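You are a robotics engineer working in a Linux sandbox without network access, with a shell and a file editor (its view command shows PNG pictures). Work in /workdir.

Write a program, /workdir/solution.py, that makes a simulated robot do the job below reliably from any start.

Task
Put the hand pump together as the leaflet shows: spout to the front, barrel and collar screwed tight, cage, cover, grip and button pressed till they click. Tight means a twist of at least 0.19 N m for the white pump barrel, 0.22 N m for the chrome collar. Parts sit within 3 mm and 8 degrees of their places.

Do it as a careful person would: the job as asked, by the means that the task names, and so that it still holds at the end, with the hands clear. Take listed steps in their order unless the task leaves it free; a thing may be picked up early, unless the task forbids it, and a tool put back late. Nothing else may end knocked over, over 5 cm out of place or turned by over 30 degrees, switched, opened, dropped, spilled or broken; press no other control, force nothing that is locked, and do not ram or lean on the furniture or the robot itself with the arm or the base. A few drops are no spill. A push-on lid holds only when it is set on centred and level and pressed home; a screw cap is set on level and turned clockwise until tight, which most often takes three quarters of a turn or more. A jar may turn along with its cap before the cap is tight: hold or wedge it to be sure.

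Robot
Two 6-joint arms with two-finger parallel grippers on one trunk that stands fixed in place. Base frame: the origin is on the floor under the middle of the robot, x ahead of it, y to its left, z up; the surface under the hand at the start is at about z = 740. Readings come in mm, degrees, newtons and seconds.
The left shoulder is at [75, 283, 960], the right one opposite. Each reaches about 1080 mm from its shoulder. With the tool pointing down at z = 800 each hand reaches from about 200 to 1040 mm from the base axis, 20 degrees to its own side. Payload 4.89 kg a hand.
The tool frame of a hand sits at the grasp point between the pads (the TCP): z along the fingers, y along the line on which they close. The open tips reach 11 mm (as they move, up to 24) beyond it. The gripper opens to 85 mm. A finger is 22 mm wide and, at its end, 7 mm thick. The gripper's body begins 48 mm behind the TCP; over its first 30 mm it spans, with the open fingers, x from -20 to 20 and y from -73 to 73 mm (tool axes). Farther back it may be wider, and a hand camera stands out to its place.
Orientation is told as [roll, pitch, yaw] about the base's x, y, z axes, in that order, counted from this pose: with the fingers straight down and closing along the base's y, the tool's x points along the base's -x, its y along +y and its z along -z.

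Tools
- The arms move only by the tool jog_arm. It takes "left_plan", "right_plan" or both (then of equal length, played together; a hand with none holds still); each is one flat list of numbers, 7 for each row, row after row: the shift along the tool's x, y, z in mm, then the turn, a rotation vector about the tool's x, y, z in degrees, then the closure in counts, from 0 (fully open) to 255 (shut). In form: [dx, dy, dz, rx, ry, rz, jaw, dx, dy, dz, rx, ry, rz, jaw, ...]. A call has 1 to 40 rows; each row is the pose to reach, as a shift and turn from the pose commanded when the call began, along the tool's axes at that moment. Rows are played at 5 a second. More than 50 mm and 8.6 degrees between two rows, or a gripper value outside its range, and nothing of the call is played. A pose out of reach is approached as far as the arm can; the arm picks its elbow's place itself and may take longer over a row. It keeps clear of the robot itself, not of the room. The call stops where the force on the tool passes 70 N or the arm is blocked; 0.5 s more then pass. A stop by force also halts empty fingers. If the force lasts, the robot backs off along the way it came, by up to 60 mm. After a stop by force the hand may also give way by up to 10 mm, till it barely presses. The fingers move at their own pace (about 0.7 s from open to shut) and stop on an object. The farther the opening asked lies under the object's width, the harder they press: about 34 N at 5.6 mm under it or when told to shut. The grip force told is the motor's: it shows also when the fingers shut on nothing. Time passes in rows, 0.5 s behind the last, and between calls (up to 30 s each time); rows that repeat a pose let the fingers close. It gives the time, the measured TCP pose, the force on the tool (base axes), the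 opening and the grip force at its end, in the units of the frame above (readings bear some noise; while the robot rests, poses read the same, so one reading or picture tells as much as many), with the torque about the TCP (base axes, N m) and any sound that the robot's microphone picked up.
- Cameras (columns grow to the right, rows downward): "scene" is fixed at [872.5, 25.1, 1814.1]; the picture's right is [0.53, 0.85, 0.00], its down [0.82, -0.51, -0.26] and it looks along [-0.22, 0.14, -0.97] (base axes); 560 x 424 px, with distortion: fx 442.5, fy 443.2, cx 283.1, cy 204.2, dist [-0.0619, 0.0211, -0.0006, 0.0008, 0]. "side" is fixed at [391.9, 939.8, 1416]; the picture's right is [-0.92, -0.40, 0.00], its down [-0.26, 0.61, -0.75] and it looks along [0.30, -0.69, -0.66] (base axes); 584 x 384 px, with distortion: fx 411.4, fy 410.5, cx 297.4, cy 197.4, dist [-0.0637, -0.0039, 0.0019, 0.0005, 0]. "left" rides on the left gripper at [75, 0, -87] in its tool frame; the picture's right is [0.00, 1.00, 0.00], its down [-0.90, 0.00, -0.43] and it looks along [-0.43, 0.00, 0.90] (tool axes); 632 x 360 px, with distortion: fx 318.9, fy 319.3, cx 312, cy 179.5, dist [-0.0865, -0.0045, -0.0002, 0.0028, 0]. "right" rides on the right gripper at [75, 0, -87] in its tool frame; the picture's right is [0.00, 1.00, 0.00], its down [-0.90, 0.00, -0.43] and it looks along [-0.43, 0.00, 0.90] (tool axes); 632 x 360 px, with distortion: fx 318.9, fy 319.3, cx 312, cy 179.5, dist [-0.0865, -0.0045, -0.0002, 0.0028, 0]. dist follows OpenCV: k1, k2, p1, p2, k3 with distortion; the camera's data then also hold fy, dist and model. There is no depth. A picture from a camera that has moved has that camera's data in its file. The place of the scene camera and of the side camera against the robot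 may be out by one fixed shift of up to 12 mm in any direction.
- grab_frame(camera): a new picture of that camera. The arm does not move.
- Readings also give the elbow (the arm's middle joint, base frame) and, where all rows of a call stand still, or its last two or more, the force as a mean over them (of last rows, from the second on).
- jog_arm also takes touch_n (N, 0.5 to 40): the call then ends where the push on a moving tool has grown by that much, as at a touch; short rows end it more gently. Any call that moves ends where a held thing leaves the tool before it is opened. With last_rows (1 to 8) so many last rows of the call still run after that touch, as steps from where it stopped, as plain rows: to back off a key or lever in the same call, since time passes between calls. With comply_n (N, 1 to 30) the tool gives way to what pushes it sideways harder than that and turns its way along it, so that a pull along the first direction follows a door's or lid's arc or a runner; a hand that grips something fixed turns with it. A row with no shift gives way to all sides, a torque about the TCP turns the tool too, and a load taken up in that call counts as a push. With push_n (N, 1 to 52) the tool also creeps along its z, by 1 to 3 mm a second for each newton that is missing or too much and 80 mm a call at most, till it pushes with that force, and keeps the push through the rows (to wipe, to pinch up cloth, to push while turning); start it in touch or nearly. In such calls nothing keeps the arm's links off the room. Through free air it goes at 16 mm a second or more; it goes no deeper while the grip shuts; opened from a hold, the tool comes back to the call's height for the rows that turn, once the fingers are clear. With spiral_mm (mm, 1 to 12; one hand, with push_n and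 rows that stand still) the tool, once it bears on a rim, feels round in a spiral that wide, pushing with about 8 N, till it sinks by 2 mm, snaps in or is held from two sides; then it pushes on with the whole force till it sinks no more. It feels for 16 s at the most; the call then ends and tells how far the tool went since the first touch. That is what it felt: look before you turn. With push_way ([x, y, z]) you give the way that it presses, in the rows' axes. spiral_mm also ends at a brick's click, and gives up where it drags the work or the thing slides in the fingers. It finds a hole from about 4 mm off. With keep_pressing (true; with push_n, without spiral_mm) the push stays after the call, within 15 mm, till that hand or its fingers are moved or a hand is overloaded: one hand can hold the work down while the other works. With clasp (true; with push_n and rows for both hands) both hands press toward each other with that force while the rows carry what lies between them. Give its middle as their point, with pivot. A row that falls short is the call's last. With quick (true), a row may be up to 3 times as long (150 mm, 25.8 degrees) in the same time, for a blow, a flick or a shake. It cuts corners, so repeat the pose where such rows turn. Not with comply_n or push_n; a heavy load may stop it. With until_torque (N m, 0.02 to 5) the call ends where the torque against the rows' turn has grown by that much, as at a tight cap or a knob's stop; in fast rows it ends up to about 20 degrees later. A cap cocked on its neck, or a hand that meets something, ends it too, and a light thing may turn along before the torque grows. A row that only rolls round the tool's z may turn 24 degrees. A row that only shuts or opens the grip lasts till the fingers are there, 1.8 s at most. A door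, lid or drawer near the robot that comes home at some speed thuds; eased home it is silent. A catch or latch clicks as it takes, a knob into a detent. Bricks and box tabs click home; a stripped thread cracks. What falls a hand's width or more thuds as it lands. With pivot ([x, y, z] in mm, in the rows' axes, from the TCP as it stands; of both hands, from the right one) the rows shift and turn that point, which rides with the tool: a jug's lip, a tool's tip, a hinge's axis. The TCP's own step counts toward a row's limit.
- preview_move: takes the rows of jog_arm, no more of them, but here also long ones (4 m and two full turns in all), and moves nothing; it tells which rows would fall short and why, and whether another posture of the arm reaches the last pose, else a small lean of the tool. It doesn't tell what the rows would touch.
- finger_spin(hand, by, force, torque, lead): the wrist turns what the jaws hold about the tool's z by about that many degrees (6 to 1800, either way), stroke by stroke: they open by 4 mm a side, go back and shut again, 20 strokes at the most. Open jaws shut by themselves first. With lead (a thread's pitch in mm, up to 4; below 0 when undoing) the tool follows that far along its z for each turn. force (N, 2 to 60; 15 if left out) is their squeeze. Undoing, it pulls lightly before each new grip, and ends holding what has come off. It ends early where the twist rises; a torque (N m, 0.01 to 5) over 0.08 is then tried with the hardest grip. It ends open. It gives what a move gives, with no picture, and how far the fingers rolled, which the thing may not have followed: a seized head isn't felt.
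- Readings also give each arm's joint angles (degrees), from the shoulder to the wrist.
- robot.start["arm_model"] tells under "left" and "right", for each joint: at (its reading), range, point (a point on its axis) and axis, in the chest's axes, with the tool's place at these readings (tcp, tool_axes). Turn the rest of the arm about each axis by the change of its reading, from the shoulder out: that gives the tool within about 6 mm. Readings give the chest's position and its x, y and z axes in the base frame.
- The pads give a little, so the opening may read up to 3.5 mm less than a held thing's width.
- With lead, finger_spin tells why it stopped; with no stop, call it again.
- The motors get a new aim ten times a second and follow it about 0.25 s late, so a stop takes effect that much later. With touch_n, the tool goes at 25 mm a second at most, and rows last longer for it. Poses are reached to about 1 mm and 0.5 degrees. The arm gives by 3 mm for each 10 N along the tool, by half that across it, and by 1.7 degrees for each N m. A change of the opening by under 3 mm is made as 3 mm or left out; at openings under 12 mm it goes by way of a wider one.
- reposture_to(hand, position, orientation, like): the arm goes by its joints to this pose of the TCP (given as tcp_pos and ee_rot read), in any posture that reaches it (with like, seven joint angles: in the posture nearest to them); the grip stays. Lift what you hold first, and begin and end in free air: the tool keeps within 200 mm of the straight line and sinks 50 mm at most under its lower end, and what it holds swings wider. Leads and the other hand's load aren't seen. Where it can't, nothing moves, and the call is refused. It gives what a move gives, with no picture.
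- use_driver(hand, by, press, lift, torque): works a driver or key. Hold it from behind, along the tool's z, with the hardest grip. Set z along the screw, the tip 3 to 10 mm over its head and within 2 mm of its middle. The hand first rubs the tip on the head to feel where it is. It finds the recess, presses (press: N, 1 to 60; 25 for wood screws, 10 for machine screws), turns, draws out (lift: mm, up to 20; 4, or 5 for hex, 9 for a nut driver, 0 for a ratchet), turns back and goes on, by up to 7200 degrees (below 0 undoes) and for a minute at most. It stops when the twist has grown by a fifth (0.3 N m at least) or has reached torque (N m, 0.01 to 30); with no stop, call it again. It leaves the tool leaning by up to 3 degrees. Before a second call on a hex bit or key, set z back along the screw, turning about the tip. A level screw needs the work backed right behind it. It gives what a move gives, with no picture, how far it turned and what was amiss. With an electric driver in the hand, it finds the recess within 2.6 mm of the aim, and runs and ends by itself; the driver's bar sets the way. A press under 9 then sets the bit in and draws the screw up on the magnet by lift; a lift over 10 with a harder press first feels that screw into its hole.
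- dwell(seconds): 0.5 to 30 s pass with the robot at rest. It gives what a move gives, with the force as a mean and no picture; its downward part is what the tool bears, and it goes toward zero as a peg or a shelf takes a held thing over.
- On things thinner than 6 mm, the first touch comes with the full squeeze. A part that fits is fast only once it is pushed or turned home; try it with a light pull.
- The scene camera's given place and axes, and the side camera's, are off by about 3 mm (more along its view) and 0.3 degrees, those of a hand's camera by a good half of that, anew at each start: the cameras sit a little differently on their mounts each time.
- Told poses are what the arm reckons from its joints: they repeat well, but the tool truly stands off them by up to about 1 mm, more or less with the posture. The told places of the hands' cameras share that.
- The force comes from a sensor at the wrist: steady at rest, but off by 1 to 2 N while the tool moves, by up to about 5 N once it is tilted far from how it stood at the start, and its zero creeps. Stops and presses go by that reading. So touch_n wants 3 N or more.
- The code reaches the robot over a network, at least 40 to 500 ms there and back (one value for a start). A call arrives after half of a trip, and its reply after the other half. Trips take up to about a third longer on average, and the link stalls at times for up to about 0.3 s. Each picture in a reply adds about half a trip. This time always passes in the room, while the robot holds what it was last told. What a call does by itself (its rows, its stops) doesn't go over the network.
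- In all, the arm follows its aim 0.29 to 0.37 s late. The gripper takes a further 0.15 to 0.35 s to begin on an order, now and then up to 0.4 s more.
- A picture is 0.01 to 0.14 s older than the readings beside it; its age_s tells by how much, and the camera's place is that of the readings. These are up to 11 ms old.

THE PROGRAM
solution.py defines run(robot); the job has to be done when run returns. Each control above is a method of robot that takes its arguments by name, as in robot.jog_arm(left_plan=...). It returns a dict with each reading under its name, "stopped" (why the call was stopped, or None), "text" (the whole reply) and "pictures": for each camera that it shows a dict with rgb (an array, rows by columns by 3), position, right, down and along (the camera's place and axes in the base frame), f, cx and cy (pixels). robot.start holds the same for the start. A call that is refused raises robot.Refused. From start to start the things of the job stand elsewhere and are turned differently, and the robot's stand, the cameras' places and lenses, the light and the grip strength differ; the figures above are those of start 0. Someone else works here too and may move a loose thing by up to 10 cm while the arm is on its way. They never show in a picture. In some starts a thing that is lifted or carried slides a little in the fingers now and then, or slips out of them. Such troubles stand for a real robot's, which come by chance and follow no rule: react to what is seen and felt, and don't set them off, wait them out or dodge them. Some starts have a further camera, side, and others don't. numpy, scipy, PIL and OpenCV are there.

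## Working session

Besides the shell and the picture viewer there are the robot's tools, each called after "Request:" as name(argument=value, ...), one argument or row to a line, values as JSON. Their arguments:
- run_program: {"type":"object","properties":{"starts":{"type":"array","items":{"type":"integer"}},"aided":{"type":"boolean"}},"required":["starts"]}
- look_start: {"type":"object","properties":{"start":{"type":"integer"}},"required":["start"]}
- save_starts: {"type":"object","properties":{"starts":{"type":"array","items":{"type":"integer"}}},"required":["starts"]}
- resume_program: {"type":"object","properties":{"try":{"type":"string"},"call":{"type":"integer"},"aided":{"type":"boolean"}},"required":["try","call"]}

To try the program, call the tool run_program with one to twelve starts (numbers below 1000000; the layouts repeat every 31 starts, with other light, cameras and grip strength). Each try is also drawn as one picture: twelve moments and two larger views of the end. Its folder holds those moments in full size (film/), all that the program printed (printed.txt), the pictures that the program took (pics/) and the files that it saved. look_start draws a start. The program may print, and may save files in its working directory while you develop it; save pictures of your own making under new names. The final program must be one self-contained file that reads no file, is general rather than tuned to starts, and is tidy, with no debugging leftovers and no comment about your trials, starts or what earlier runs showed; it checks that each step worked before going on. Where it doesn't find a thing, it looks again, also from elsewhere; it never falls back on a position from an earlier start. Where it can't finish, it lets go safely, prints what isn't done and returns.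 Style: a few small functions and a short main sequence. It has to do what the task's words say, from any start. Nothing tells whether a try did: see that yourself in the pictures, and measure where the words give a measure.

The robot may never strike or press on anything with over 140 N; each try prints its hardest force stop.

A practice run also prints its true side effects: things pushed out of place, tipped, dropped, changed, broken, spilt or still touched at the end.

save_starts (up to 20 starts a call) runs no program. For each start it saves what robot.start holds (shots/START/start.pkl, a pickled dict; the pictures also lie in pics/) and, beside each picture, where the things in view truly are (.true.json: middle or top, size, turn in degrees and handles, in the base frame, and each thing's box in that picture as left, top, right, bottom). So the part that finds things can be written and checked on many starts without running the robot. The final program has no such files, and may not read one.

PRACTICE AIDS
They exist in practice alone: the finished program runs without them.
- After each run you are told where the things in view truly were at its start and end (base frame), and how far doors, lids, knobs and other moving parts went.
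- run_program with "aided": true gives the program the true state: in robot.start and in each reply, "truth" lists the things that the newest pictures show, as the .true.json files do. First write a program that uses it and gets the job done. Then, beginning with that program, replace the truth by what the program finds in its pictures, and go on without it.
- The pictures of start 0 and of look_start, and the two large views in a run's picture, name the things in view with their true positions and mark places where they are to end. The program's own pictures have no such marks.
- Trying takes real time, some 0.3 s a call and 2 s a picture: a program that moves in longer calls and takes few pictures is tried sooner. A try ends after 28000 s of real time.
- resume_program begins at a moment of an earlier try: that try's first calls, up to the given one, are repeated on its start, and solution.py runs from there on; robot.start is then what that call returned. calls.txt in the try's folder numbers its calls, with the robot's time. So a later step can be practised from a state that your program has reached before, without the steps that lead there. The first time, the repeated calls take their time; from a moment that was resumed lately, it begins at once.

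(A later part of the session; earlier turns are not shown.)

```bash
cd /workdir; cat solution.py | head -5; ls runs | tail -4; sed -n 310,424p runs/057_start2044/calls.txt | awk '{d=$2-p; p=$2; printf "%s:%s%.1f ", $1, ($4=="jog_arm"?"":"*"), d}'; echo; grep -E '^\[(3[1-9][0-9]|4[0-2][0-9]) ' runs/058_start2044/log.txt | cut -c1-170
```

```text
def run(robot):
    r = robot.start
    print(r.get("stopped"), [r[k] for k in ("t", "left_tcp_pos", "left_ee_rot", "left_contact_force", "left_grip_width", "right_tcp_pos", "right_contact_force")])
058_start2034
058_start2036
058_start2044
059_start2044
310:729.5 311:*0.1 312:7.6 313:*0.1 314:1.2 315:2.2 316:1.5 317:0.9 318:1.5 319:5.4 320:*0.1 321:1.5 322:4.4 323:1.4 324:1.3 325:1.4 326:1.1 327:4.2 328:1.3 329:1.6 330:3.4 331:*0.1 332:4.5 333:*0.1 334:5.1 335:3.1 336:*0.1 337:9.0 338:4.3 339:*0.1 340:1.3 341:2.4 342:1.1 343:1.3 344:1.0 345:0.9 346:1.5 347:4.7 348:*0.1 349:1.4 350:1.8 351:1.4 352:1.3 353:4.4 354:4.6 355:*0.1 356:4.5 357:*0.1 358:5.0 359:3.2 360:*0.1 361:6.0 362:*0.1 363:1.2 364:2.4 365:1.2 366:1.3 367:0.9 368:1.6 369:6.0 370:*0.1 371:1.5 372:1.5 373:3.0 374:1.4 375:1.3 376:1.4 377:1.1 378:3.4 379:1.5 380:1.4 381:2.6 382:*0.1 383:4.6 384:*0.1 385:5.1 386:3.1 387:*0.1 388:9.5 389:*0.1 390:1.2 391:2.1 392:1.4 393:0.9 394:1.5 395:9.1 396:2.9 397:*0.1 398:1.5 399:2.0 400:1.1 401:1.3 402:1.6 403:*0.1 404:4.5 405:*0.1 406:5.1 407:3.1 408:*0.1 409:6.8 410:*0.1 411:1.2 412:2.2 413:1.5 414:0.9 415:1.5 416:4.5 417:*0.1 418:1.5 419:4.0 420:*69.2 421:1.3 422:3.8 423:1.1 424:4.6 
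[310 728s]      . jog l 6  [879.8 118.4 886.1] [   4.    11.4 -179.4] F [ 0.3 -0.5 -0.6] w 84.8 0.1 tz -0.01 
[311 728s]   examine 0.96 bush at [908.6 108.9 747.8] tilt 0.0
[311 728s]   examine 0.96 bush at [908.6 108.9 747.8] tilt 0.0
[311 728s]   examine 0.25 button at [907.3 110.9 753.8] tilt 22.6
[311 728s] located bush at [908.6 108.9 747.8] tilt 0.0
[311 728s] pick left bush lean 0 tool tilt 0 [ 0.   0.  31.6]
[312 736s]      . jog l 23  [908.4 109.3 821.8] [  0.1   0.1 -63.1] F [0.4 0.  0.4] w 47.9 0.1 tz 0.01 
[314 738s]      . jog l 2  [908.4 109.3 796.9] [  0.1   0.1 -63.1] F [ 0.2 -0.6  0.3] w 47.9 0.1 tz 0.0 
[315 740s]      . jog l 6 {'touch_n': 4} [908.7 109.3 771.6] [  0.1   0.1 -63.1] F [ 0.6 -0.1  0.8] w 47.9 0.1 tz 0.02 
[316 741s]      . jog l 1  [908.7 109.3 771.9] [  0.1   0.1 -63.1] F [ 0.5 -0.2  0.9] w 37.0 36.0 tz 0.01 
[317 742s]      . jog l 1  [908.7 109.3 771.9] [  0.1   0.1 -63.1] F [ 0.5 -0.3  0.5] w 37.0 35.9 tz 0.02 
[318 744s]      . jog l 4  [908.7 109.2 806.3] [  0.1   0.1 -63.1] F [ 0.3  0.2 -0.2] w 37.0 36.4 tz -0.02 
[318 744s] seat bush
[319 749s]      . jog l 22  [793.4 130.5 973.5] [-0.1  0.  -0.2] F [ 0.6 -0.2 -0.2] w 37.0 36.0 tz -0.01 
[320 749s]   hold bush at [793.6 130.5 949.4] tilt 0.1 changed [0. 0. 0. 0. 0. 0.]
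[321 751s]      . jog l 3  [793.5 130.3 956.9] [-0.1  0.1  0.3] F [ 0.6 -0.3  0.3] w 37.0 35.3 tz 0.0 
[322 755s]      . jog l 18 {'touch_n': 5} [793.6 130.5 904.9] [-0.1  0.1  0.3] F [0.3 0.  1.2] w 37.0 36.0 tz 0.01 stopped in row 18 (left hand): the force on the tool ch
[322 755s] seated bush [0.3 0.1 0. ]
[323 756s]      . jog l 1  [793.6 130.5 904.8] [-0.1  0.1 -0.2] F [ 0.3 -0.2  0.7] w 44.9 0.0 tz 0.0 
[324 758s]      . jog l 3  [793.2 130.3 944.8] [-0.1  0.1 -0.2] F [ 0.8  0.  -0.3] w 44.9 0.1 tz -0.02 
[325 760s]      . jog l 3  [793.3 130.5 975.4] [-0.1  0.1  0.3] F [ 0.4  0.  -0.4] w 15.5 0.1 tz -0.01 
[326 761s]      . jog l 2  [793.3 130.4 963.1] [-0.1  0.1  0.3] F [ 0.6 -0.1  0.5] w 15.5 0.0 tz 0.01 
[327 765s]      . jog l 17 {'touch_n': 7} [793.4 130.3 913.8] [-0.1  0.   0.2] F [0.3 0.1 1.6] w 15.5 0.1 tz 0.01 stopped in row 17 (left hand): the force on the tool cha
[328 766s]      . jog l 1  [793.4 130.3 913.7] [-0.1  0.   0.2] F [0.6 0.  0.4] w 25.7 0.1 tz 0.01 
[329 768s]      . jog l 4  [793.4 130.4 974.6] [-0.1  0.   0.2] F [ 0.7  0.  -0.4] w 25.7 0.0 tz -0.01 
[329 768s] PUSHED bush 0.6 clicked False
[329 768s] ==== INSTALL seal last jog_arm
[330 771s]      . jog l 13  [ 722.3 -206.9  812.8] [ -5.6 -10.3 -14.6] F [ 0.1 -0.3  0.4] w 84.8 0.1 tz 0.02 
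[332 776s]      . jog l 18  [ 722.1 -207.2  812.6] [  12.     0.4 -135. ] F [ 0.1 -0.4  0. ] w 85.1 0.1 tz 0.0 
[334 781s]      . jog l 21  [ 722.1 -207.1  812.6] [-11.4  -3.9  27.8] F [ 0.3 -0.4  0.3] w 85.1 0.1 tz -0.01 
[335 784s]      . jog l 12  [ 722.2 -207.   812.4] [ -6.3  10.4 104.4] F [-0.1 -0.7  0.1] w 84.8 0.1 tz 0.01 
[336 784s]   examine 0.84 seal at [ 733.2 -216.8  746.4] tilt 22.4
[336 784s]   examine 0.84 seal at [ 733.2 -216.9  746.4] tilt 22.5
[336 784s] located seal at [ 733.2 -216.9  746.4] tilt 22.5
[336 784s] pick right seal lean 0 tool tilt 23 [ 0.   0.  24.9]
[337 794s]      . jog l 23  [ 520.   540.1 1060.1] [-0.2  0.1  0.2] F [ 0.2 -0.3 -0.3] w 85.1 0.0 tz -0.01 
[338 798s]      . jog r 18  [ 730.7 -244.9  812.1] [  2.4  22.2 -87.5] F [-0.6 -1.   1.5] w 36.0 0.0 tz -0.05 
[340 799s]      . jog r 2  [ 731.8 -235.3  789.6] [  2.4  22.2 -87.4] F [-0.6 -1.5  1.2] w 36.0 0.1 tz -0.04 
[341 802s]      . jog r 6 {'touch_n': 4} [ 733.3 -226.5  766.8] [  2.3  22.1 -87.5] F [-0.3 -1.3  2. ] w 36.0 0.2 tz -0.04 stopped in row 6 (right hand): the force on the
[342 803s]      . jog r 2  [ 733.6 -225.6  769. ] [  2.4  22.2 -87.4] F [-0.4 -1.4  0.9] w 36.0 0.0 tz -0.06 
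[343 804s]      . jog r 1  [ 733.5 -225.7  769.2] [  2.4  22.2 -87.5] F [-0.3 -1.1  1.9] w 20.1 10.9 tz -0.06 
[344 805s]      . jog r 1  [ 733.5 -225.7  769.2] [  2.4  22.2 -87.5] F [-0.3 -1.2  2.1] w 20.1 11.0 tz -0.05 
[345 807s]      . jog r 4  [ 733.7 -225.7  804.1] [  2.4  22.2 -87.5] F [-0.4 -1.1  0.4] w 20.1 10.9 tz -0.08 
[345 807s] set_down right [628.  18. 740.] tilt 0
[346 811s]      . jog r 19  [628.3  18.  801.7] [ 0.   0.  24.6] F [0.6 0.3 0.9] w 20.1 10.8 tz -0.02 
[347 811s]   hold seal at [628.5  18.1 777.1] tilt 0.2 changed [0. 0. 0. 0. 0. 0.]
[348 813s]      . jog r 3  [628.6  18.3 780.9] [ 0.   0.  24.6] F [ 0.4 -0.1  1.3] w 20.1 10.9 tz -0.03 
[349 815s]      . jog r 5 {'touch_n': 4} [628.4  18.2 766.4] [ 0.   0.  24.6] F [-0.6 -0.6  1.4] w 20.1 10.7 tz -0.02 stopped in row 5 (right hand): the force on the tool
[350 816s]      . jog r 1  [628.4  18.2 766.4] [ 0.   0.  24.6] F [ 0.1 -0.2  1.1] w 33.3 0.1 tz -0.02 
[351 817s]      . jog r 3  [628.4  17.9 806.2] [ 0.  -0.3 24.6] F [0.6 0.3 0.3] w 33.3 0.0 tz -0.05 
[352 822s]      . jog r 18  [ 518.3 -540.4 1058.5] [-0.1 -0.2 -0.1] F [0.6 0.5 0.5] w 33.3 0.0 tz -0.04 
[353 826s]      . jog l 18  [630.8  18.2 812.5] [ -0.1  -0.1 -44.7] F [ 0.7 -0.1  0.3] w 84.8 0.1 tz 0.0 
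[355 831s]      . jog l 18  [628.7  18.4 812.2] [ 0.2  0.  74.8] F [ 0.6 -0.1  0.2] w 84.8 0.0 tz -0.01 
[357 837s]      . jog l 24  [554.9  70.5 811.9] [  0.   -0.2 -87.6] F [0.3 0.1 0.1] w 85.1 0.1 tz -0.01 
[358 840s]      . jog l 15  [628.6  18.3 812.2] [  -0.1    0.1 -165.1] F [ 0.2  0.2 -0.3] w 84.8 0.1 tz -0.01 
[359 840s]   examine 0.89 seal at [627.6  17.9 742.5] tilt 0.0
[359 840s]   examine 0.90 seal at [627.5  17.8 742.5] tilt 0.0
[359 840s] located seal at [627.5  17.8 742.5] tilt 0.0
[359 840s] pick left seal lean 0 tool tilt 0 [ 0.   0.  24.3]
[360 848s]      . jog l 27  [626.9  17.7 814.1] [  0.1   0.2 -17.9] F [0.3 0.3 0.2] w 36.0 0.1 tz -0.01 
[362 849s]      . jog l 2  [626.8  17.9 789.2] [  0.1   0.1 -18. ] F [ 0.4 -0.2  0.4] w 36.0 0.0 tz 0.0 
[363 851s]      . jog l 6 {'touch_n': 4} [627.6  17.3 763.4] [  0.    0.1 -17.9] F [0.3 0.3 2.5] w 36.0 0.1 tz 0.0 
[364 852s]      . jog l 2  [627.9  17.5 765.3] [  0.1   0.1 -17.9] F [ 0.3 -0.4  0.2] w 36.0 0.1 tz 0.0 
[365 854s]      . jog l 1  [627.9  17.5 765.6] [  0.1   0.1 -17.9] F [ 0.7 -0.3  1. ] w 20.1 10.9 tz 0.0 
[366 855s]      . jog l 1  [627.9  17.5 765.6] [  0.1   0.1 -18. ] F [ 0.6 -0.2  1.1] w 20.1 10.5 tz 0.0 
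[367 856s]      . jog l 4  [627.4  17.4 800.2] [  0.1   0.1 -17.9] F [ 0.6 -0.2 -0.5] w 20.1 10.6 tz -0.01 
[367 856s] seat seal
[368 862s]      . jog l 23  [793.1 130.4 967.3] [-0.3  0.  -0.2] F [ 0.3 -0.3  0.2] w 20.1 10.2 tz -0.01 
[369 862s]   hold seal at [792.6 130.3 944.2] tilt 0.3 changed [0. 0. 0. 0. 0. 0.]
[370 863s]      . jog l 3  [793.8 131.1 950.9] [-0.3  0.  -0.2] F [0.2 0.3 0.3] w 20.1 10.3 tz 0.01 
[371 865s]      . jog l 13 {'touch_n': 5} [794.1 130.6 943.9] [-0.3  0.  -0.2] F [ 0.6 -0.3  0. ] w 24.1 26.3 tz -0.01 stopped in row 5 (left hand): the force on the tool
[372 868s]      . jog l 11 {'touch_n': 5} [794.1 130.6 914.6] [-0.3  0.  -0.2] F [ 0.4 -0.4  1.6] w 24.8 30.1 tz 0.02 stopped in row 11 (left hand): the force on the tool
[372 868s] seated seal [ 0.2  0.2 -0. ]
[373 869s]      . jog l 1  [794.1 130.6 914.5] [-0.3  0.  -0.2] F [ 0.3 -0.3  0.5] w 33.7 0.1 tz 0.03 
[374 870s]      . jog l 3  [793.7 130.7 954. ] [-0.3  0.  -0.2] F [ 0.4 -0.2 -0.3] w 33.7 0.0 tz -0.01 
[375 872s]      . jog l 3  [793.8 130.8 964. ] [ 0.2 -0.2 -0.1] F [ 0.3 -0.5 -0.1] w 14.9 0.1 tz -0.01 
[376 873s]      . jog l 2  [793.5 130.7 952.5] [ 0.2 -0.2 -0.1] F [0.5 0.  0.3] w 14.5 0.1 tz 0.01 
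[377 876s]      . jog l 13 {'touch_n': 7} [793.4 130.5 918.5] [ 0.1 -0.2 -0.1] F [0.1 0.3 1.9] w 14.5 0.2 tz 0.02 stopped in row 13 (left hand): the force on the tool cha
[378 878s]      . jog l 1  [793.4 130.5 918.5] [ 0.2 -0.2 -0.1] F [0.4 0.2 0.2] w 24.4 0.0 tz 0.0 
[379 879s]      . jog l 3  [793.3 130.6 964.4] [-0.1  0.3  0.4] F [0.6 0.  0. ] w 24.4 0.1 tz -0.01 
[379 879s] PUSHED seal 0.2 clicked False
[379 879s] ==== INSTALL collar last jog_arm
[380 882s]      . jog l 9  [848.1 -23.6 834.7] [ -5.8 -10.4   0.5] F [ 0.  -0.4  0.8] w 84.5 0.1 tz 0.02 
[382 886s]      . jog l 18  [848.3 -23.4 833.8] [  12.1    0.1 -119.9] F [ 0.3 -0.5  0.3] w 84.5 0.0 tz 0.01 
[384 892s]      . jog l 21  [848.5 -23.4 834.2] [-11.4  -3.5  43.2] F [ 0.  -0.8 -0.2] w 84.5 0.1 tz 0.01 
[385 895s]      . jog l 12  [848.2 -23.5 834.6] [ -6.1  10.4 119.3] F [ 0.2 -0.2  0. ] w 84.5 0.1 tz 0.0 
[386 895s]   examine 0.67 collar at [862.2 -30.7 765. ] tilt 0.0
[386 895s]   examine 0.67 collar at [862.2 -30.7 765. ] tilt 0.0
[386 895s] located collar at [862.2 -30.7 765. ] tilt 0.0
[386 895s] pick left collar lean 8 tool tilt 7 [-1.9  1.1 33.6]
[387 905s]      . jog l 21  [854.8 -26.4 831.4] [ -0.2  -7.6 -26.9] F [ 0.3  0.  -0.1] w 58.4 0.0 tz -0.02 
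[389 906s]      . jog l 2  [857.  -27.7 806. ] [  0.3  -7.4 -26.9] F [ 0.1 -0.7  0.6] w 58.4 0.1 tz 0.02 
[390 908s]      . jog l 6 {'touch_n': 4} [860.5 -30.  781.9] [  0.3  -7.4 -26.9] F [ 0.  -0.2  0.4] w 58.4 0.1 tz 0.02 
[391 910s]      . jog l 1  [860.5 -29.9 782.1] [ -0.2  -7.4 -26.8] F [-0.4  0.   0.4] w 47.2 27.0 tz 0.02 
[392 912s]      . jog l 1  [860.5 -29.9 782.1] [ -0.2  -7.4 -26.8] F [-0.2 -0.1  0.3] w 47.2 27.2 tz 0.01 
[393 913s]      . jog l 4  [860.6 -29.9 816.9] [ -0.2  -7.4 -26.8] F [ 0.4 -0.6 -0.4] w 47.2 28.0 tz 0.01 
[393 913s] set_down left [736. 280. 740.] tilt 0
[394 922s]      . jog l 40  [646.5 299.2 819.4] [  0.   -7.6 -11.6] F [ 0.5 -0.7  0.3] w 47.2 27.4 tz 0.0 
[395 925s]      . jog l 11  [734.9 280.5 808.9] [  0.   -7.6 -11.7] F [ 0.3 -0.1  0. ] w 47.2 27.3 tz 0.01 
[396 925s]   hold collar at [736.7 280.1 791.8] tilt 0.2 changed [0. 0. 0. 0. 0. 0.]
[397 927s]      . jog l 3  [734.5 280.7 787.9] [  0.   -7.6 -11.7] F [ 0.3 -0.2  0.1] w 47.2 26.7 tz 0.0 
[398 928s]      . jog l 5 {'touch_n': 4} [734.  280.3 773.7] [  0.   -7.6 -11.6] F [ 0.4 -0.4  0.8] w 47.2 27.2 tz 0.02 stopped in row 5 (left hand): the force on the too
[399 930s]      . jog l 1  [734.  280.3 773.7] [  0.   -7.6 -11.6] F [ 0.3 -0.6  0.4] w 56.4 0.1 tz 0.01 
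[400 931s]      . jog l 3  [729.6 281.2 813.2] [  0.   -7.6 -11.6] F [ 0.1 -0.4 -0.3] w 56.4 0.1 tz 0.0 
[401 933s]      . jog l 4  [735.3 279.7 826.7] [  0.    0.3 -14.8] F [ 0.5 -0.1 -0.2] w 85.1 0.1 tz -0.02 
[403 937s]      . jog l 18  [736.1 279.7 826.5] [  0.3   0.  105. ] F [ 0.2 -0.1  0. ] w 85.1 0.1 tz 0.0 
[405 943s]      . jog l 21  [735.9 279.5 826.7] [  0.1  -0.1 -57.5] F [ 0.4 -0.3 -0.3] w 85.1 0.1 tz -0.01 
[406 946s]      . jog l 12  [735.9 279.4 826.6] [   0.1    0.1 -135.1] F [0.  0.1 0.2] w 85.1 0.0 tz 0.0 
[407 946s]   examine 0.60 collar at [735.2 280.  757. ] tilt 0.0
[407 946s]   examine 0.59 collar at [735.2 280.  757. ] tilt 0.0
[407 946s] located collar at [735.2 280.  757. ] tilt 0.0
[407 946s] pick left collar lean 0 tool tilt 0 [ 0.   0.  35.2]
[408 953s]      . jog l 20  [735.  280.4 825.3] [0.  0.2 0.1] F [ 0.3 -0.2  0.1] w 59.1 0.0 tz 0.0 
[410 954s]      . jog l 2  [735.1 280.2 800.1] [0.  0.2 0.1] F [ 0.2 -0.3  0.5] w 59.1 0.1 tz 0.0 
[411 956s]      . jog l 6 {'touch_n': 4} [735.  280.  775.6] [0.  0.2 0. ] F [0.2 0.  0.6] w 59.1 0.0 tz 0.01 
[412 958s]      . jog l 1  [735.  279.9 775.9] [0.  0.2 0.6] F [ 0.6 -0.5  1. ] w 47.9 35.9 tz 0.01 
[413 959s]      . jog l 1  [735.  280.  775.9] [0.  0.2 0.5] F [ 0.4 -0.5  0.9] w 47.9 36.0 tz 0.0 
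[414 960s]      . jog l 4  [734.8 280.2 810.2] [0.  0.2 0.5] F [ 0.1 -0.3 -0.5] w 47.9 35.9 tz -0.02 
[414 960s] seat collar
[415 965s]      . jog l 18  [792.6 130.2 977.7] [-0.1 -0.1  0.1] F [ 0.6  0.  -0.3] w 47.9 35.9 tz -0.01 
[416 965s]   hold collar at [792.7 130.2 958.8] tilt 0.3 changed [0. 0. 0. 0. 0. 0.]
[417 966s]      . jog l 3  [792.7 130.3 960.8] [-0.1 -0.1  0.1] F [ 0.6 -0.4  0.4] w 47.9 35.8 tz 0.0 
[418 970s]      . jog l 19 {'touch_n': 5} [793.  130.5 908.8] [ 0.  -0.1  0.1] F [ 1.1 -0.2  1.1] w 47.9 35.9 tz 0.0 stopped in row 17 (left hand): the force on the tool 
[418 970s] seated collar [-0.2  0.2  5.9]
[419 1040s]      . fin l 0 {'by': 980, 'force': 30, 'torque': 0.45, 'lead': 2} [793.3 130.4 903.6] [  0.7   0.7 -79.2] F [0.6 0.2 0.3] w 71.0 0.1 tz -0.01  fingers rolled
[420 1042s]      . jog l 3  [792.7 129.8 943.8] [  0.7   0.7 -79.2] F [ 0.6 -0.1 -0.6] w 71.0 0.0 tz 0.0 
[421 1045s]      . jog l 15  [792.6 130.1 993.5] [-0.3 -0.1  0.1] F [0.6 0.1 0.4] w 20.1 0.0 tz -0.03 
[422 1046s]      . jog l 2  [792.9 130.7 981.6] [-0.3 -0.1  0. ] F [ 1.  -0.1  0.5] w 20.1 0.1 tz 0.0 
[423 1051s]      . jog l 19 {'touch_n': 7} [793.  130.5 926.1] [-0.2 -0.1  0. ] F [ 0.  -0.1  1.3] w 20.1 0.0 tz 0.01 stopped in row 19 (left hand): the force on the tool
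[424 1052s]      . jog l 1  [793.  130.5 926.1] [-0.2 -0.1  0. ] F [ 0.2 -0.1  0.5] w 30.0 0.1 tz 0.0 
[425 1054s]      . jog l 4  [793.  130.4 993.1] [-0.2 -0.1  0. ] F [ 0.3  0.1 -0.5] w 30.0 0.1 tz -0.01 
[425 1054s] PUSHED collar 1.0 clicked False
[426 1056s]      . jog l 4  [738.4 129.9 944.7] [ 0.2 -0.2  0. ] F [0.4 0.1 0.4] w 84.8 0.1 tz -0.01 
[428 1061s]      . jog l 20  [738.3 129.8 944.5] [   0.2   -0.1 -134.7] F [0.7 0.  0.2] w 84.8 0.1 tz -0.01 
```

Request:
resume_program(
  try="057_start2044",
  call=466,
)

```text
start 2044: the program ran to its end; ended at 1146 s after 0 calls; force stops 0; side effects: none; picture: runs/060_start2044/film.png
truly, at the start (base frame, mm): blue valve ball middle [673.0, 143.0, 748.0], turned -21.0 degrees; black gasket middle [973.0, -175.0, 747.0], turned 103.0 degrees; chrome spout middle [760.0, 413.0, 758.0], turned -95.0 degrees; green outlet valve middle [964.0, 20.0, 757.0], turned -122.0 degrees; orange plunger middle [940.0, -70.0, 797.0], turned -72.0 degrees; grey guide bush middle [909.0, 109.0, 748.0], turned -159.0 degrees; red rod seal middle [733.0, -217.0, 747.0], turned 71.0 degrees; yellow ball cage middle [706.0, -81.0, 759.0], turned -93.0 degrees; white pump barrel middle [780.0, 249.0, 767.0], turned 140.0 degrees; chrome valve cover middle [780.0, -140.0, 759.0], turned -156.0 degrees; chrome collar middle [862.0, -31.0, 765.0], turned -108.0 degrees; black ribbed grip middle [654.0, 311.0, 750.0], turned 109.0 degrees; grey grip button middle [867.0, -96.0, 761.0], turned -151.0 degrees; hand pump leaflet middle [938.0, 370.0, 873.0], turned -90.0 degrees; small draining board middle [810.0, -87.0, 750.0], turned -93.0 degrees
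truly, at the end (base frame, mm): black gasket middle [793.0, 131.0, 837.0], turned 113.0 degrees; chrome spout middle [760.0, 130.0, 857.0], turned -89.0 degrees; green outlet valve middle [965.0, 18.0, 757.0], turned -122.0 degrees; orange plunger middle [794.0, 131.0, 871.0], turned -55.0 degrees; grey guide bush middle [794.0, 131.0, 881.0], turned -90.0 degrees; red rod seal middle [794.0, 131.0, 892.0], turned -138.0 degrees; white pump barrel middle [794.0, 130.0, 835.0], turned 169.0 degrees; chrome valve cover middle [782.0, -141.0, 759.0], turned -156.0 degrees; chrome collar middle [794.0, 130.0, 884.0], turned -116.0 degrees; black ribbed grip middle [654.0, 311.0, 750.0], turned 109.0 degrees; grey grip button middle [870.0, -98.0, 760.0], turned -151.0 degrees; small draining board middle [812.0, -88.0, 750.0], turned -93.0 degrees; hand pump leaflet middle [938.0, 370.0, 873.0], turned -90.0 degrees; stove leaflet middle [833.0, -10.0, 493.0], turned -90.0 degrees
None [1146.1, [937.1, 31.0, 821.0], [-23.7, -2.4, 60.5], [-0.1, -0.6, 0.1], 84.8, [520.5, -540.2, 1060.3], [-0.5, 0.3, 1.0]]
```

Request:
resume_program(
  try="057_start2044",
  call=618,
)

```text
start 2044: the program ran to its end; ended at 1456 s after 0 calls; force stops 1, the hardest at 70 N; side effects: none; picture: runs/061_start2044/film.png
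truly, at the start (base frame, mm): blue valve ball middle [673.0, 143.0, 748.0], turned -21.0 degrees; black gasket middle [973.0, -175.0, 747.0], turned 103.0 degrees; chrome spout middle [760.0, 413.0, 758.0], turned -95.0 degrees; green outlet valve middle [964.0, 20.0, 757.0], turned -122.0 degrees; orange plunger middle [940.0, -70.0, 797.0], turned -72.0 degrees; grey guide bush middle [909.0, 109.0, 748.0], turned -159.0 degrees; red rod seal middle [733.0, -217.0, 747.0], turned 71.0 degrees; yellow ball cage middle [706.0, -81.0, 759.0], turned -93.0 degrees; white pump barrel middle [780.0, 249.0, 767.0], turned 140.0 degrees; chrome valve cover middle [780.0, -140.0, 759.0], turned -156.0 degrees; chrome collar middle [862.0, -31.0, 765.0], turned -108.0 degrees; black ribbed grip middle [654.0, 311.0, 750.0], turned 109.0 degrees; grey grip button middle [867.0, -96.0, 761.0], turned -151.0 degrees; hand pump leaflet middle [938.0, 370.0, 873.0], turned -90.0 degrees; small draining board middle [810.0, -87.0, 750.0], turned -93.0 degrees
truly, at the end (base frame, mm): black gasket middle [793.0, 131.0, 837.0], turned 113.0 degrees; chrome spout middle [760.0, 130.0, 857.0], turned -89.0 degrees; green outlet valve middle [739.0, 130.0, 876.0], turned -109.0 degrees; orange plunger middle [795.0, 130.0, 871.0], turned -55.0 degrees; white pump barrel middle [794.0, 130.0, 835.0], turned 169.0 degrees; chrome valve cover middle [738.0, 130.0, 879.0], turned -126.0 degrees; chrome collar middle [794.0, 130.0, 884.0], turned -115.0 degrees; black ribbed grip middle [795.0, 130.0, 918.0], turned 100.0 degrees; grey grip button middle [795.0, 130.0, 929.0], turned -88.0 degrees; red outlet valve middle [679.0, 695.0, 758.0], turned -90.0 degrees; white hose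 elbow middle [739.0, 650.0, 769.0], turned -90.0 degrees; blue inlet valve middle [679.0, 750.0, 758.0], turned -90.0 degrees; brass thumb nut middle [739.0, 725.0, 755.0], turned -90.0 degrees; green pressure sensor middle [804.0, 660.0, 762.0], turned -90.0 degrees; red outlet valve middle [679.0, 805.0, 758.0], turned -90.0 degrees
None [1456.1, [519.8, 540.4, 1059.9], [-0.1, 0.2, -0.2], [0.9, -0.3, 0.3], 0.0, [519.4, -538.9, 1060.4], [-0.6, 0.1, 1.1]]
```

```bash
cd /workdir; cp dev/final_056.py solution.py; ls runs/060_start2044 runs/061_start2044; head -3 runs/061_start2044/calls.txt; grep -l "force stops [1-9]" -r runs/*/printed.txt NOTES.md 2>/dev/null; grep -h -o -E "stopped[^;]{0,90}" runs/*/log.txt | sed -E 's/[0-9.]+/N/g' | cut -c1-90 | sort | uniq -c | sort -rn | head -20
```

```text
runs/060_start2044:
calls.txt
film
film.png
pics
printed.txt
solution.py

runs/061_start2044:
calls.txt
film
film.png
printed.txt
solution.py
1 2.5 s jog_arm
2 4.9 s jog_arm
3 5.0 s grab_frame
   3266 stopped in row N (left hand): the force on the tool changed by as much as was asked
    164 stopped in row N (right hand): the force on the tool changed by as much as was asked
     67 stopped in row N (left hand): the held thing left the tool
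     10 stopped in row N (left hand): it sank and bears again, or is held from two sides
      4 stopped in row N (right hand): the held thing left the tool
      4 stopped in row N (left hand): the force on the tool passed its limit at N N (the readings 
      1 stopped}")
      1 stopped in row N (left hand): the arm was blocked (forearm on something outside)
```

```bash
cd /workdir; grep -B3 -A2 "passed its limit" runs/*/log.txt | cut -c1-250; sed -n 466,619p runs/057_start2044/calls.txt | awk '{d=$2-p; p=$2; printf "%s:%s%.1f ", $1, ($4=="jog_arm"?"":"*"), d}'; echo; cp dev/probe.py solution.py
```

```text
runs/023_start1/log.txt-[120 265s]      . jog l 2 {'push_n': 10, 'spiral_mm': 5} [796.2 179.8 882.7] [-0.1  2.5 -2. ] F [-1.4 -0.3  0.7] w 40.0 38.0 stopped in row 2 (left hand): it sank and bears again, or is held from two sides; the commanded pose 
runs/023_start1/log.txt-[120 265s] !! TROUBLE the barrel does not go on ['seat']
runs/023_start1/log.txt-[120 265s] recover left
runs/023_start1/log.txt:[121 266s]      . jog l 3  [794.5 179.8 902.4] [ 0.1  3.1 -2.1] F [-0.9  1.  -5.5] w 40.0 47.6 stopped in row 3 (left hand): the force on the tool passed its limit at 70 N (the readings are from after the 
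runs/023_start1/log.txt-[121 266s] set_down left [768. 406. 740.] tilt 0
runs/023_start1/log.txt-[122 269s]      . jog l 12  [787.2 236.2 938.1] [ 0.2  2.7 -2.1] F [-0.3 -0.7  0.2] w 31.6 0.0 stopped in row 4 (left hand): the held thing left the tool; the commanded pose is now the measured one
--
runs/024_start29/log.txt-[73 195s]      . jog l 4  [913.4 -56.9 862.6] [-24.1  -0.4  59.9] F [ 0.   0.3 -0.2] w 85.3 0.0 
runs/024_start29/log.txt-[74 195s] LOOK bush
runs/024_start29/log.txt-[75 199s]      . jog l 11  [907.4 108.8 818.4] [ 0.   0.  60.2] F [0.2 0.5 0.2] w 85.3 0.0 
runs/024_start29/log.txt:[77 203s]      . jog l 14  [906.1 107.2 831.4] [  1.5  -1.6 -13.1] F [ 0.4 -0.7  0.7] w 85.3 0.2 stopped in row 12 (left hand): the force on the tool passed its limit at 73 N (the readings are from after the
runs/024_start29/log.txt-[77 203s] recover left
runs/024_start29/log.txt-[77 203s] recover right
--
runs/024_start4/log.txt-[89 197s]      . jog l 20  [792.4 620.7 827.1] [ 0.  -0.1 29.9] F [-0.2 -0.1 -0.3] w 85.0 0.0 
runs/024_start4/log.txt-[91 201s]      . jog l 14  [792.6 620.8 827.4] [ -0.1  -0.1 -60. ] F [ 0.  -0.1 -0.1] w 85.0 0.1 
runs/024_start4/log.txt-[92 201s] LOOK plunger
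runs/024_start4/log.txt:[93 205s]      . jog l 17  [898.8 226.4 886.3] [  1.8   0.2 -88.3] F [-3.4  1.8  2. ] w 85.4 0.2 stopped in row 15 (left hand): the force on the tool passed its limit at 70 N (the readings are from after the
runs/024_start4/log.txt-[93 205s] recover left
runs/024_start4/log.txt-[93 205s] recover right
--
runs/024_start4/log.txt-[111 243s]      . jog l 20  [793.7 620.9 827.3] [-0.1  0.1 29.9] F [-0.1 -0.2  0.2] w 85.0 0.0 
runs/024_start4/log.txt-[113 247s]      . jog l 14  [792.5 621.1 827.3] [ -0.2   0.  -60.1] F [ 0.  -0.5  0. ] w 85.0 0.0 
runs/024_start4/log.txt-[114 247s] LOOK plunger
runs/024_start4/log.txt:[115 251s]      . jog l 17  [901.4 205.6 890.7] [  4.5  -0.3 -89. ] F [-4.4  1.1  3.4] w 85.4 0.1 stopped in row 15 (left hand): the force on the tool passed its limit at 70 N (the readings are from after the
runs/024_start4/log.txt-[115 251s] recover left
runs/024_start4/log.txt-[115 251s] recover right
466:*1146.1 467:3.3 468:*0.1 469:9.8 470:*0.2 471:1.2 472:2.1 473:1.3 474:0.9 475:1.6 476:4.6 477:*0.1 478:1.5 479:1.8 480:1.3 481:1.4 482:2.0 483:*0.1 484:4.5 485:*0.1 486:5.1 487:3.2 488:*0.1 489:6.4 490:*0.1 491:1.3 492:2.1 493:2.0 494:0.9 495:1.5 496:4.6 497:*0.2 498:1.4 499:1.5 500:1.4 501:1.3 502:1.4 503:1.1 504:1.9 505:1.2 506:3.0 507:*0.1 508:4.5 509:*0.1 510:5.1 511:3.1 512:*0.1 513:7.5 514:*0.1 515:1.2 516:2.1 517:1.6 518:0.9 519:1.5 520:5.9 521:*0.1 522:1.4 523:1.5 524:1.6 525:1.3 526:1.9 527:1.1 528:2.0 529:1.8 530:1.3 531:1.3 532:1.2 533:2.2 534:2.3 535:1.1 536:1.8 537:1.1 538:2.8 539:*0.1 540:4.5 541:*0.1 542:5.1 543:3.1 544:*0.1 545:7.2 546:*0.1 547:1.2 548:2.2 549:1.5 550:0.9 551:1.5 552:5.9 553:*0.2 554:1.4 555:2.4 556:1.3 557:1.3 558:1.4 559:1.1 560:2.2 561:2.3 562:1.1 563:1.9 564:1.4 565:2.3 566:1.1 567:1.9 568:1.1 569:3.1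 570:*0.1 571:4.5 572:*0.1 573:5.1 574:3.1 575:*0.1 576:11.0 577:4.4 578:*0.1 579:1.2 580:2.1 581:1.5 582:1.0 583:1.5 584:3.6 585:*0.1 586:1.4 587:1.9 588:1.3 589:1.3 590:4.3 591:4.7 592:*0.1 593:4.6 594:*0.1 595:5.1 596:3.1 597:*0.1 598:6.6 599:*0.1 600:1.2 601:2.1 602:2.0 603:0.9 604:1.5 605:5.6 606:*0.0 607:1.5 608:2.0 609:1.3 610:1.3 611:1.4 612:1.1 613:1.9 614:2.4 615:1.1 616:1.9 617:1.1 618:3.3 619:1.4 
```

Request:
resume_program(
  try="057_start2044",
  call=565,
)

```text
start 2044: the program ran to its end; ended at 1341 s after 0 calls; force stops 1, the hardest at 70 N; side effects: hp grip is still touched; picture: runs/062_start2044/film.png
truly, at the start (base frame, mm): blue valve ball middle [673.0, 143.0, 748.0], turned -21.0 degrees; black gasket middle [973.0, -175.0, 747.0], turned 103.0 degrees; chrome spout middle [760.0, 413.0, 758.0], turned -95.0 degrees; green outlet valve middle [964.0, 20.0, 757.0], turned -122.0 degrees; orange plunger middle [940.0, -70.0, 797.0], turned -72.0 degrees; grey guide bush middle [909.0, 109.0, 748.0], turned -159.0 degrees; red rod seal middle [733.0, -217.0, 747.0], turned 71.0 degrees; yellow ball cage middle [706.0, -81.0, 759.0], turned -93.0 degrees; white pump barrel middle [780.0, 249.0, 767.0], turned 140.0 degrees; chrome valve cover middle [780.0, -140.0, 759.0], turned -156.0 degrees; chrome collar middle [862.0, -31.0, 765.0], turned -108.0 degrees; black ribbed grip middle [654.0, 311.0, 750.0], turned 109.0 degrees; grey grip button middle [867.0, -96.0, 761.0], turned -151.0 degrees; hand pump leaflet middle [938.0, 370.0, 873.0], turned -90.0 degrees; small draining board middle [810.0, -87.0, 750.0], turned -93.0 degrees
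truly, at the end (base frame, mm): black gasket middle [793.0, 131.0, 837.0], turned 113.0 degrees; chrome spout middle [760.0, 130.0, 857.0], turned -89.0 degrees; green outlet valve middle [739.0, 130.0, 876.0], turned -109.0 degrees; orange plunger middle [795.0, 130.0, 871.0], turned -55.0 degrees; white pump barrel middle [794.0, 130.0, 835.0], turned 169.0 degrees; chrome valve cover middle [738.0, 130.0, 879.0], turned -126.0 degrees; chrome collar middle [794.0, 130.0, 884.0], turned -115.0 degrees; black ribbed grip middle [795.0, 130.0, 918.0], turned 100.0 degrees; grey grip button middle [871.0, -98.0, 760.0], turned -152.0 degrees; small draining board middle [812.0, -88.0, 750.0], turned -93.0 degrees; hand pump leaflet middle [938.0, 370.0, 873.0], turned -90.0 degrees
None [1341.1, [793.6, 130.2, 945.7], [0.0, -0.4, 0.1], [-4.5, 2.2, 35.9], 0.0, [519.5, -540.2, 1060.8], [-0.9, 0.5, 1.2]]
```

```bash
cd /workdir; cp dev/final_056.py solution.py
```

```text
(no output)
```

```bash
cd /workdir; cp dev/probe.py solution.py
```

```text
(no output)
```

Request:
resume_program(
  try="057_start2044",
  call=529,
)

```text
start 2044: the program ran to its end; ended at 1272 s after 0 calls; force stops 1, the hardest at 70 N; side effects: none; picture: runs/063_start2044/film.png
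truly, at the start (base frame, mm): blue valve ball middle [673.0, 143.0, 748.0], turned -21.0 degrees; black gasket middle [973.0, -175.0, 747.0], turned 103.0 degrees; chrome spout middle [760.0, 413.0, 758.0], turned -95.0 degrees; green outlet valve middle [964.0, 20.0, 757.0], turned -122.0 degrees; orange plunger middle [940.0, -70.0, 797.0], turned -72.0 degrees; grey guide bush middle [909.0, 109.0, 748.0], turned -159.0 degrees; red rod seal middle [733.0, -217.0, 747.0], turned 71.0 degrees; yellow ball cage middle [706.0, -81.0, 759.0], turned -93.0 degrees; white pump barrel middle [780.0, 249.0, 767.0], turned 140.0 degrees; chrome valve cover middle [780.0, -140.0, 759.0], turned -156.0 degrees; chrome collar middle [862.0, -31.0, 765.0], turned -108.0 degrees; black ribbed grip middle [654.0, 311.0, 750.0], turned 109.0 degrees; grey grip button middle [867.0, -96.0, 761.0], turned -151.0 degrees; hand pump leaflet middle [938.0, 370.0, 873.0], turned -90.0 degrees; small draining board middle [810.0, -87.0, 750.0], turned -93.0 degrees
truly, at the end (base frame, mm): black gasket middle [793.0, 131.0, 837.0], turned 113.0 degrees; chrome spout middle [760.0, 130.0, 857.0], turned -89.0 degrees; green outlet valve middle [739.0, 130.0, 876.0], turned -109.0 degrees; orange plunger middle [794.0, 131.0, 871.0], turned -55.0 degrees; white pump barrel middle [794.0, 130.0, 835.0], turned 169.0 degrees; chrome valve cover middle [739.0, 130.0, 880.0], turned -126.0 degrees; chrome collar middle [794.0, 130.0, 884.0], turned -115.0 degrees; black ribbed grip middle [654.0, 311.0, 750.0], turned 109.0 degrees; grey grip button middle [871.0, -98.0, 760.0], turned -152.0 degrees; small draining board middle [812.0, -88.0, 750.0], turned -93.0 degrees; hand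 pump leaflet middle [938.0, 370.0, 873.0], turned -90.0 degrees
None [1272.2, [733.6, 130.5, 906.6], [-0.1, -0.1, 0.4], [0.7, 0.0, 0.7], 31.7, [520.6, -540.1, 1060.2], [-0.2, 0.5, 1.2]]
```

```bash
cd /workdir; cp dev/final_056.py solution.py; grep -E '^\[(46[6-9]|4[7-9][0-9]|50[0-6]) ' runs/058_start2044/log.txt | cut -c1-170
```

```text
[467 1161s]      . jog l 12  [937.1  30.6 821.5] [ -9.3  22.4 133. ] F [ 0.2 -0.7  0. ] w 84.5 0.0 tz 0.04 
[468 1161s]   examine 0.83 valve at [964.3  19.7 756.8] tilt 0.0
[468 1161s]   examine 0.84 valve at [964.3  19.7 756.8] tilt 0.0
[468 1161s] located valve at [964.3  19.7 756.8] tilt 0.0
[468 1161s] pick left valve lean 22 tool tilt 23 [-6.   1.6 27.1]
[469 1171s]      . jog l 21  [939.1  25.  820.9] [ -0.2 -22.4 -12. ] F [ 0.2 -0.3  1. ] w 24.1 0.1 tz 0.0 
[471 1172s]      . jog l 2  [948.4  23.6 798. ] [ -0.2 -22.4 -11.9] F [ 0.  -0.5  0.8] w 24.1 0.0 tz 0.05 
[472 1175s]      . jog l 6 {'touch_n': 4} [958.   21.3 775. ] [ -0.2 -22.4 -11.9] F [-0.2 -0.4  0.5] w 24.1 0.0 tz 0.04 
[473 1176s]      . jog l 1  [958.   21.2 775. ] [  0.3 -22.5 -12.1] F [-0.1 -0.1  0.4] w 12.9 30.6 tz 0.01 
[474 1177s]      . jog l 1  [958.   21.2 775.1] [  0.3 -22.5 -12.1] F [-0.1 -0.2  0.3] w 12.9 29.7 tz 0.01 
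[475 1179s]      . jog l 4  [958.1  21.1 810.5] [  0.3 -22.5 -12.1] F [ 0.1  0.  -0.6] w 12.9 30.0 tz -0.02 
[475 1179s] set_down left [628.  40. 740.] tilt 0
[476 1186s]      . jog l 31  [622.7  44.1 801.2] [ -0.1 -22.4 -33.8] F [-0.5 -0.8  0.9] w 12.9 30.3 tz 0.08 
[477 1186s]   hold valve at [628.   40.5 782.9] tilt 0.2 changed [0. 0. 0. 0. 0. 0.]
[478 1188s]      . jog l 3  [622.4  44.2 780.3] [  0.  -22.8 -33.8] F [ 0.2 -0.6  0.7] w 12.9 30.1 tz 0.05 
[479 1189s]      . jog l 5 {'touch_n': 4} [623.   44.  767.1] [  0.  -22.8 -33.8] F [ 0.4 -0.5  1.6] w 12.9 30.2 tz 0.06 stopped in row 5 (left hand): the force on the to
[480 1191s]      . jog l 1  [623.   43.9 767. ] [  0.  -22.8 -33.8] F [ 0.2 -1.1  0.9] w 21.1 0.0 tz 0.09 
[481 1192s]      . jog l 3  [610.3  52.3 803.8] [  0.  -22.8 -33.8] F [ 0.2  0.  -0.2] w 21.1 0.1 tz 0.0 
[482 1194s]      . jog l 5  [628.2  40.  818.9] [  0.1   0.  -30. ] F [ 0.2  0.2 -0.2] w 85.1 0.1 tz -0.01 
[484 1198s]      . jog l 18  [628.6  40.3 818.9] [ 0.2 -0.1 89.9] F [0.4 0.3 0.1] w 85.1 0.1 tz 0.0 
[486 1204s]      . jog l 25  [628.6  40.1 878.9] [  0.   -0.2 -79.9] F [0.7 0.1 0.1] w 85.1 0.0 tz -0.01 
[487 1208s]      . jog l 16  [628.3  40.4 819. ] [   0.1    0.1 -165.3] F [0.3 0.1 0.3] w 85.1 0.1 tz 0.02 
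[488 1208s]   examine 0.87 valve at [628.   40.3 748.8] tilt 0.0
[488 1208s]   examine 0.86 valve at [628.   40.3 748.8] tilt 0.0
[488 1208s] located valve at [628.   40.3 748.8] tilt 0.0
[488 1208s] pick left valve lean 0 tool tilt 0 [ 0.   0.  33.8]
[489 1217s]      . jog l 26  [627.8  40.4 823.5] [ -0.1   0.1 -24.6] F [ 0.7 -0.1  0.7] w 24.1 0.0 tz 0.02 
[491 1218s]      . jog l 2  [627.8  40.2 798.6] [ -0.1   0.1 -24.6] F [0.6 0.5 0. ] w 24.1 0.1 tz 0.0 
[492 1220s]      . jog l 6 {'touch_n': 4} [628.   40.4 773.4] [ -0.1   0.1 -24.6] F [0.4 0.4 0.9] w 24.1 0.1 tz 0.02 
[493 1222s]      . jog l 1  [627.9  40.3 773.4] [  0.4   0.1 -24.6] F [0.8 0.  0.6] w 12.9 28.8 tz 0.03 
[494 1223s]      . jog l 1  [627.9  40.3 773.4] [  0.4   0.1 -24.6] F [0.4 0.1 0.7] w 12.9 28.4 tz 0.04 
[495 1225s]      . jog l 4  [627.9  40.2 808.7] [  0.4   0.1 -24.6] F [ 0.7  0.2 -0.6] w 12.9 28.7 tz 0.0 
[495 1225s] seat valve
[496 1228s]      . jog l 15  [739.1 130.3 930.6] [-0.1  0.   0.1] F [ 0.8 -0.2  0.1] w 12.9 29.0 tz 0.0 
[497 1228s]   hold valve at [739.2 130.3 906. ] tilt 0.1 changed [0. 0. 0. 0. 0. 0.]
[498 1230s]      . jog l 3  [739.1 130.2 913.2] [-0.1  0.   0.1] F [ 0.4 -0.2  0.7] w 12.9 28.6 tz 0.01 
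[499 1232s]      . jog l 6 {'touch_n': 5} [739.  130.  900.6] [-0.1  0.   0.1] F [ 0.4 -0.2  1.4] w 12.9 28.9 tz 0.03 stopped in row 6 (left hand): the force on the tool 
[499 1232s] seated valve [ 0.1 -0.1  0.2]
[500 1233s]      . jog l 1  [738.9 130.  900.7] [-0.1  0.   0.1] F [0.5 0.  0.9] w 21.4 0.0 tz 0.03 
[501 1235s]      . jog l 3  [738.8 129.9 940.4] [-0.1  0.   0.1] F [ 0.9 -0.3  0. ] w 21.4 0.0 tz 0.0 
[502 1236s]      . jog l 3  [738.9 130.  933. ] [-0.1  0.   0.1] F [ 0.5 -0.5  0.8] w 0.0 36.8 tz 0.02 
[503 1237s]      . jog l 2  [739.  130.2 921.1] [-0.1  0.   0.1] F [0.4 0.2 0.7] w 0.0 37.4 tz 0.0 
[504 1240s]      . jog l 7 {'touch_n': 7} [739.  129.8 909. ] [-0.1  0.   0.1] F [0.9 0.  2.1] w 0.0 36.2 tz 0.03 stopped in row 7 (left hand): the force on the tool chan
[505 1241s]      . jog l 2  [738.7 129.9 932.7] [-0.1  0.   0.1] F [ 0.7 -0.1 -0.1] w 0.0 36.7 tz -0.02 
[505 1241s] PUSHED valve -0.0 clicked False
[505 1241s] ==== INSTALL cover last jog_arm
[506 1244s]      . jog l 11  [ 768.6 -131.4  829. ] [ -4.9 -10.9 -14.6] F [0.3 0.1 0.2] w 84.8 0.0 tz 0.02 
```

```bash
cd /workdir; cat > dev/probe.py <<'E'
def run(robot):
    r = robot.start
    print(r.get("stopped"), [r[k] for k in ("t", "left_tcp_pos", "left_ee_rot", "left_contact_force", "left_grip_width", "left_grasp_force")])
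    print(r["text"][:300])
E
cp dev/probe.py solution.py
```

```text
(no output)
```

Request:
resume_program(
  try="057_start2044",
  call=528,
)

```text
start 2044: the program ran to its end; ended at 1270 s after 0 calls; force stops 1, the hardest at 70 N; side effects: hp cover is still touched; picture: runs/064_start2044/film.png
truly, at the start (base frame, mm): blue valve ball middle [673.0, 143.0, 748.0], turned -21.0 degrees; black gasket middle [973.0, -175.0, 747.0], turned 103.0 degrees; chrome spout middle [760.0, 413.0, 758.0], turned -95.0 degrees; green outlet valve middle [964.0, 20.0, 757.0], turned -122.0 degrees; orange plunger middle [940.0, -70.0, 797.0], turned -72.0 degrees; grey guide bush middle [909.0, 109.0, 748.0], turned -159.0 degrees; red rod seal middle [733.0, -217.0, 747.0], turned 71.0 degrees; yellow ball cage middle [706.0, -81.0, 759.0], turned -93.0 degrees; white pump barrel middle [780.0, 249.0, 767.0], turned 140.0 degrees; chrome valve cover middle [780.0, -140.0, 759.0], turned -156.0 degrees; chrome collar middle [862.0, -31.0, 765.0], turned -108.0 degrees; black ribbed grip middle [654.0, 311.0, 750.0], turned 109.0 degrees; grey grip button middle [867.0, -96.0, 761.0], turned -151.0 degrees; hand pump leaflet middle [938.0, 370.0, 873.0], turned -90.0 degrees; small draining board middle [810.0, -87.0, 750.0], turned -93.0 degrees
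truly, at the end (base frame, mm): black gasket middle [793.0, 131.0, 837.0], turned 113.0 degrees; chrome spout middle [760.0, 130.0, 857.0], turned -89.0 degrees; green outlet valve middle [738.0, 129.0, 876.0], turned -110.0 degrees; orange plunger middle [794.0, 131.0, 871.0], turned -55.0 degrees; white pump barrel middle [794.0, 130.0, 835.0], turned 169.0 degrees; chrome valve cover middle [741.0, 130.0, 885.0], turned -127.0 degrees; chrome collar middle [794.0, 130.0, 884.0], turned -115.0 degrees; black ribbed grip middle [654.0, 311.0, 750.0], turned 109.0 degrees; grey grip button middle [871.0, -98.0, 760.0], turned -152.0 degrees; small draining board middle [812.0, -88.0, 750.0], turned -93.0 degrees; hand pump leaflet middle [938.0, 370.0, 873.0], turned -90.0 degrees
stopped in row 7 (left hand): the force on the tool changed by as much as was asked; the commanded pose now lies on the row's line, as far along as the tool got [1270.4, [733.6, 130.5, 906.6], [-0.1, -0.1, -0.1], [0.7, -0.1, 1.2], 23.8, 31.4]
t: 1270.4
left_tcp_pos: [733.6, 130.5, 906.6]
left_ee_rot: [-0.1, -0.1, -0.1]
left_contact_force: [0.7, -0.1, 1.2]
left_ft_torque: [0.0, 0.11, 0.04]
left_grip_width: 23.8
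left_grasp_force: 31.4
left_joint angles: [12.7, 37.4, 0.0, 75.0, 112.5, 90.0, 12.6]
left_elbow: [310.0, 356.1, 1297.9]
right_tcp
```

```bash
cd /workdir; cp dev/final_056.py solution.py
```

```text
(no output)
```

```bash
cd /workdir; cp dev/probe.py solution.py
```

```text
(no output)
```

Request:
resume_program(
  try="057_start2044",
  call=499,
)

```text
start 2044: the program ran to its end; ended at 1214 s after 0 calls; force stops 0; side effects: hp valve is still touched; picture: runs/065_start2044/film.png
truly, at the start (base frame, mm): blue valve ball middle [673.0, 143.0, 748.0], turned -21.0 degrees; black gasket middle [973.0, -175.0, 747.0], turned 103.0 degrees; chrome spout middle [760.0, 413.0, 758.0], turned -95.0 degrees; green outlet valve middle [964.0, 20.0, 757.0], turned -122.0 degrees; orange plunger middle [940.0, -70.0, 797.0], turned -72.0 degrees; grey guide bush middle [909.0, 109.0, 748.0], turned -159.0 degrees; red rod seal middle [733.0, -217.0, 747.0], turned 71.0 degrees; yellow ball cage middle [706.0, -81.0, 759.0], turned -93.0 degrees; white pump barrel middle [780.0, 249.0, 767.0], turned 140.0 degrees; chrome valve cover middle [780.0, -140.0, 759.0], turned -156.0 degrees; chrome collar middle [862.0, -31.0, 765.0], turned -108.0 degrees; black ribbed grip middle [654.0, 311.0, 750.0], turned 109.0 degrees; grey grip button middle [867.0, -96.0, 761.0], turned -151.0 degrees; hand pump leaflet middle [938.0, 370.0, 873.0], turned -90.0 degrees; small draining board middle [810.0, -87.0, 750.0], turned -93.0 degrees
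truly, at the end (base frame, mm): black gasket middle [793.0, 131.0, 837.0], turned 113.0 degrees; chrome spout middle [760.0, 130.0, 857.0], turned -89.0 degrees; green outlet valve middle [739.0, 130.0, 882.0], turned -112.0 degrees; orange plunger middle [794.0, 131.0, 871.0], turned -55.0 degrees; white pump barrel middle [794.0, 130.0, 835.0], turned 169.0 degrees; chrome valve cover middle [782.0, -141.0, 759.0], turned -156.0 degrees; chrome collar middle [794.0, 130.0, 884.0], turned -116.0 degrees; black ribbed grip middle [654.0, 311.0, 750.0], turned 109.0 degrees; grey grip button middle [871.0, -98.0, 760.0], turned -152.0 degrees; small draining board middle [812.0, -88.0, 750.0], turned -93.0 degrees; hand pump leaflet middle [938.0, 370.0, 873.0], turned -90.0 degrees
stopped in row 5 (left hand): the force on the tool changed by as much as was asked; the commanded pose now lies on the row's line, as far along as the tool got [1214.4, [738.7, 130.5, 906.5], [-0.3, 0.1, 0.0], [0.1, 0.2, 1.2], 12.9, 29.3]
t: 1214.4
left_tcp_pos: [738.7, 130.5, 906.5]
left_ee_rot: [-0.3, 0.1, 0.0]
left_contact_force: [0.1, 0.2, 1.2]
left_ft_torque: [-0.05, 0.1, 0.02]
left_grip_width: 12.9
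left_grasp_force: 29.3
left_joint angles: [12.5, 38.0, 0.0, 73.9, 111.9, 89.7, 12.5]
left_elbow: [314.0, 356.1, 1294.9]
right_tcp_p
```

```bash
cd /workdir; cp dev/final_056.py solution.py
```

```text
(no output)
```

```bash
cd /workdir; cp dev/probe.py solution.py
```

```text
(no output)
```

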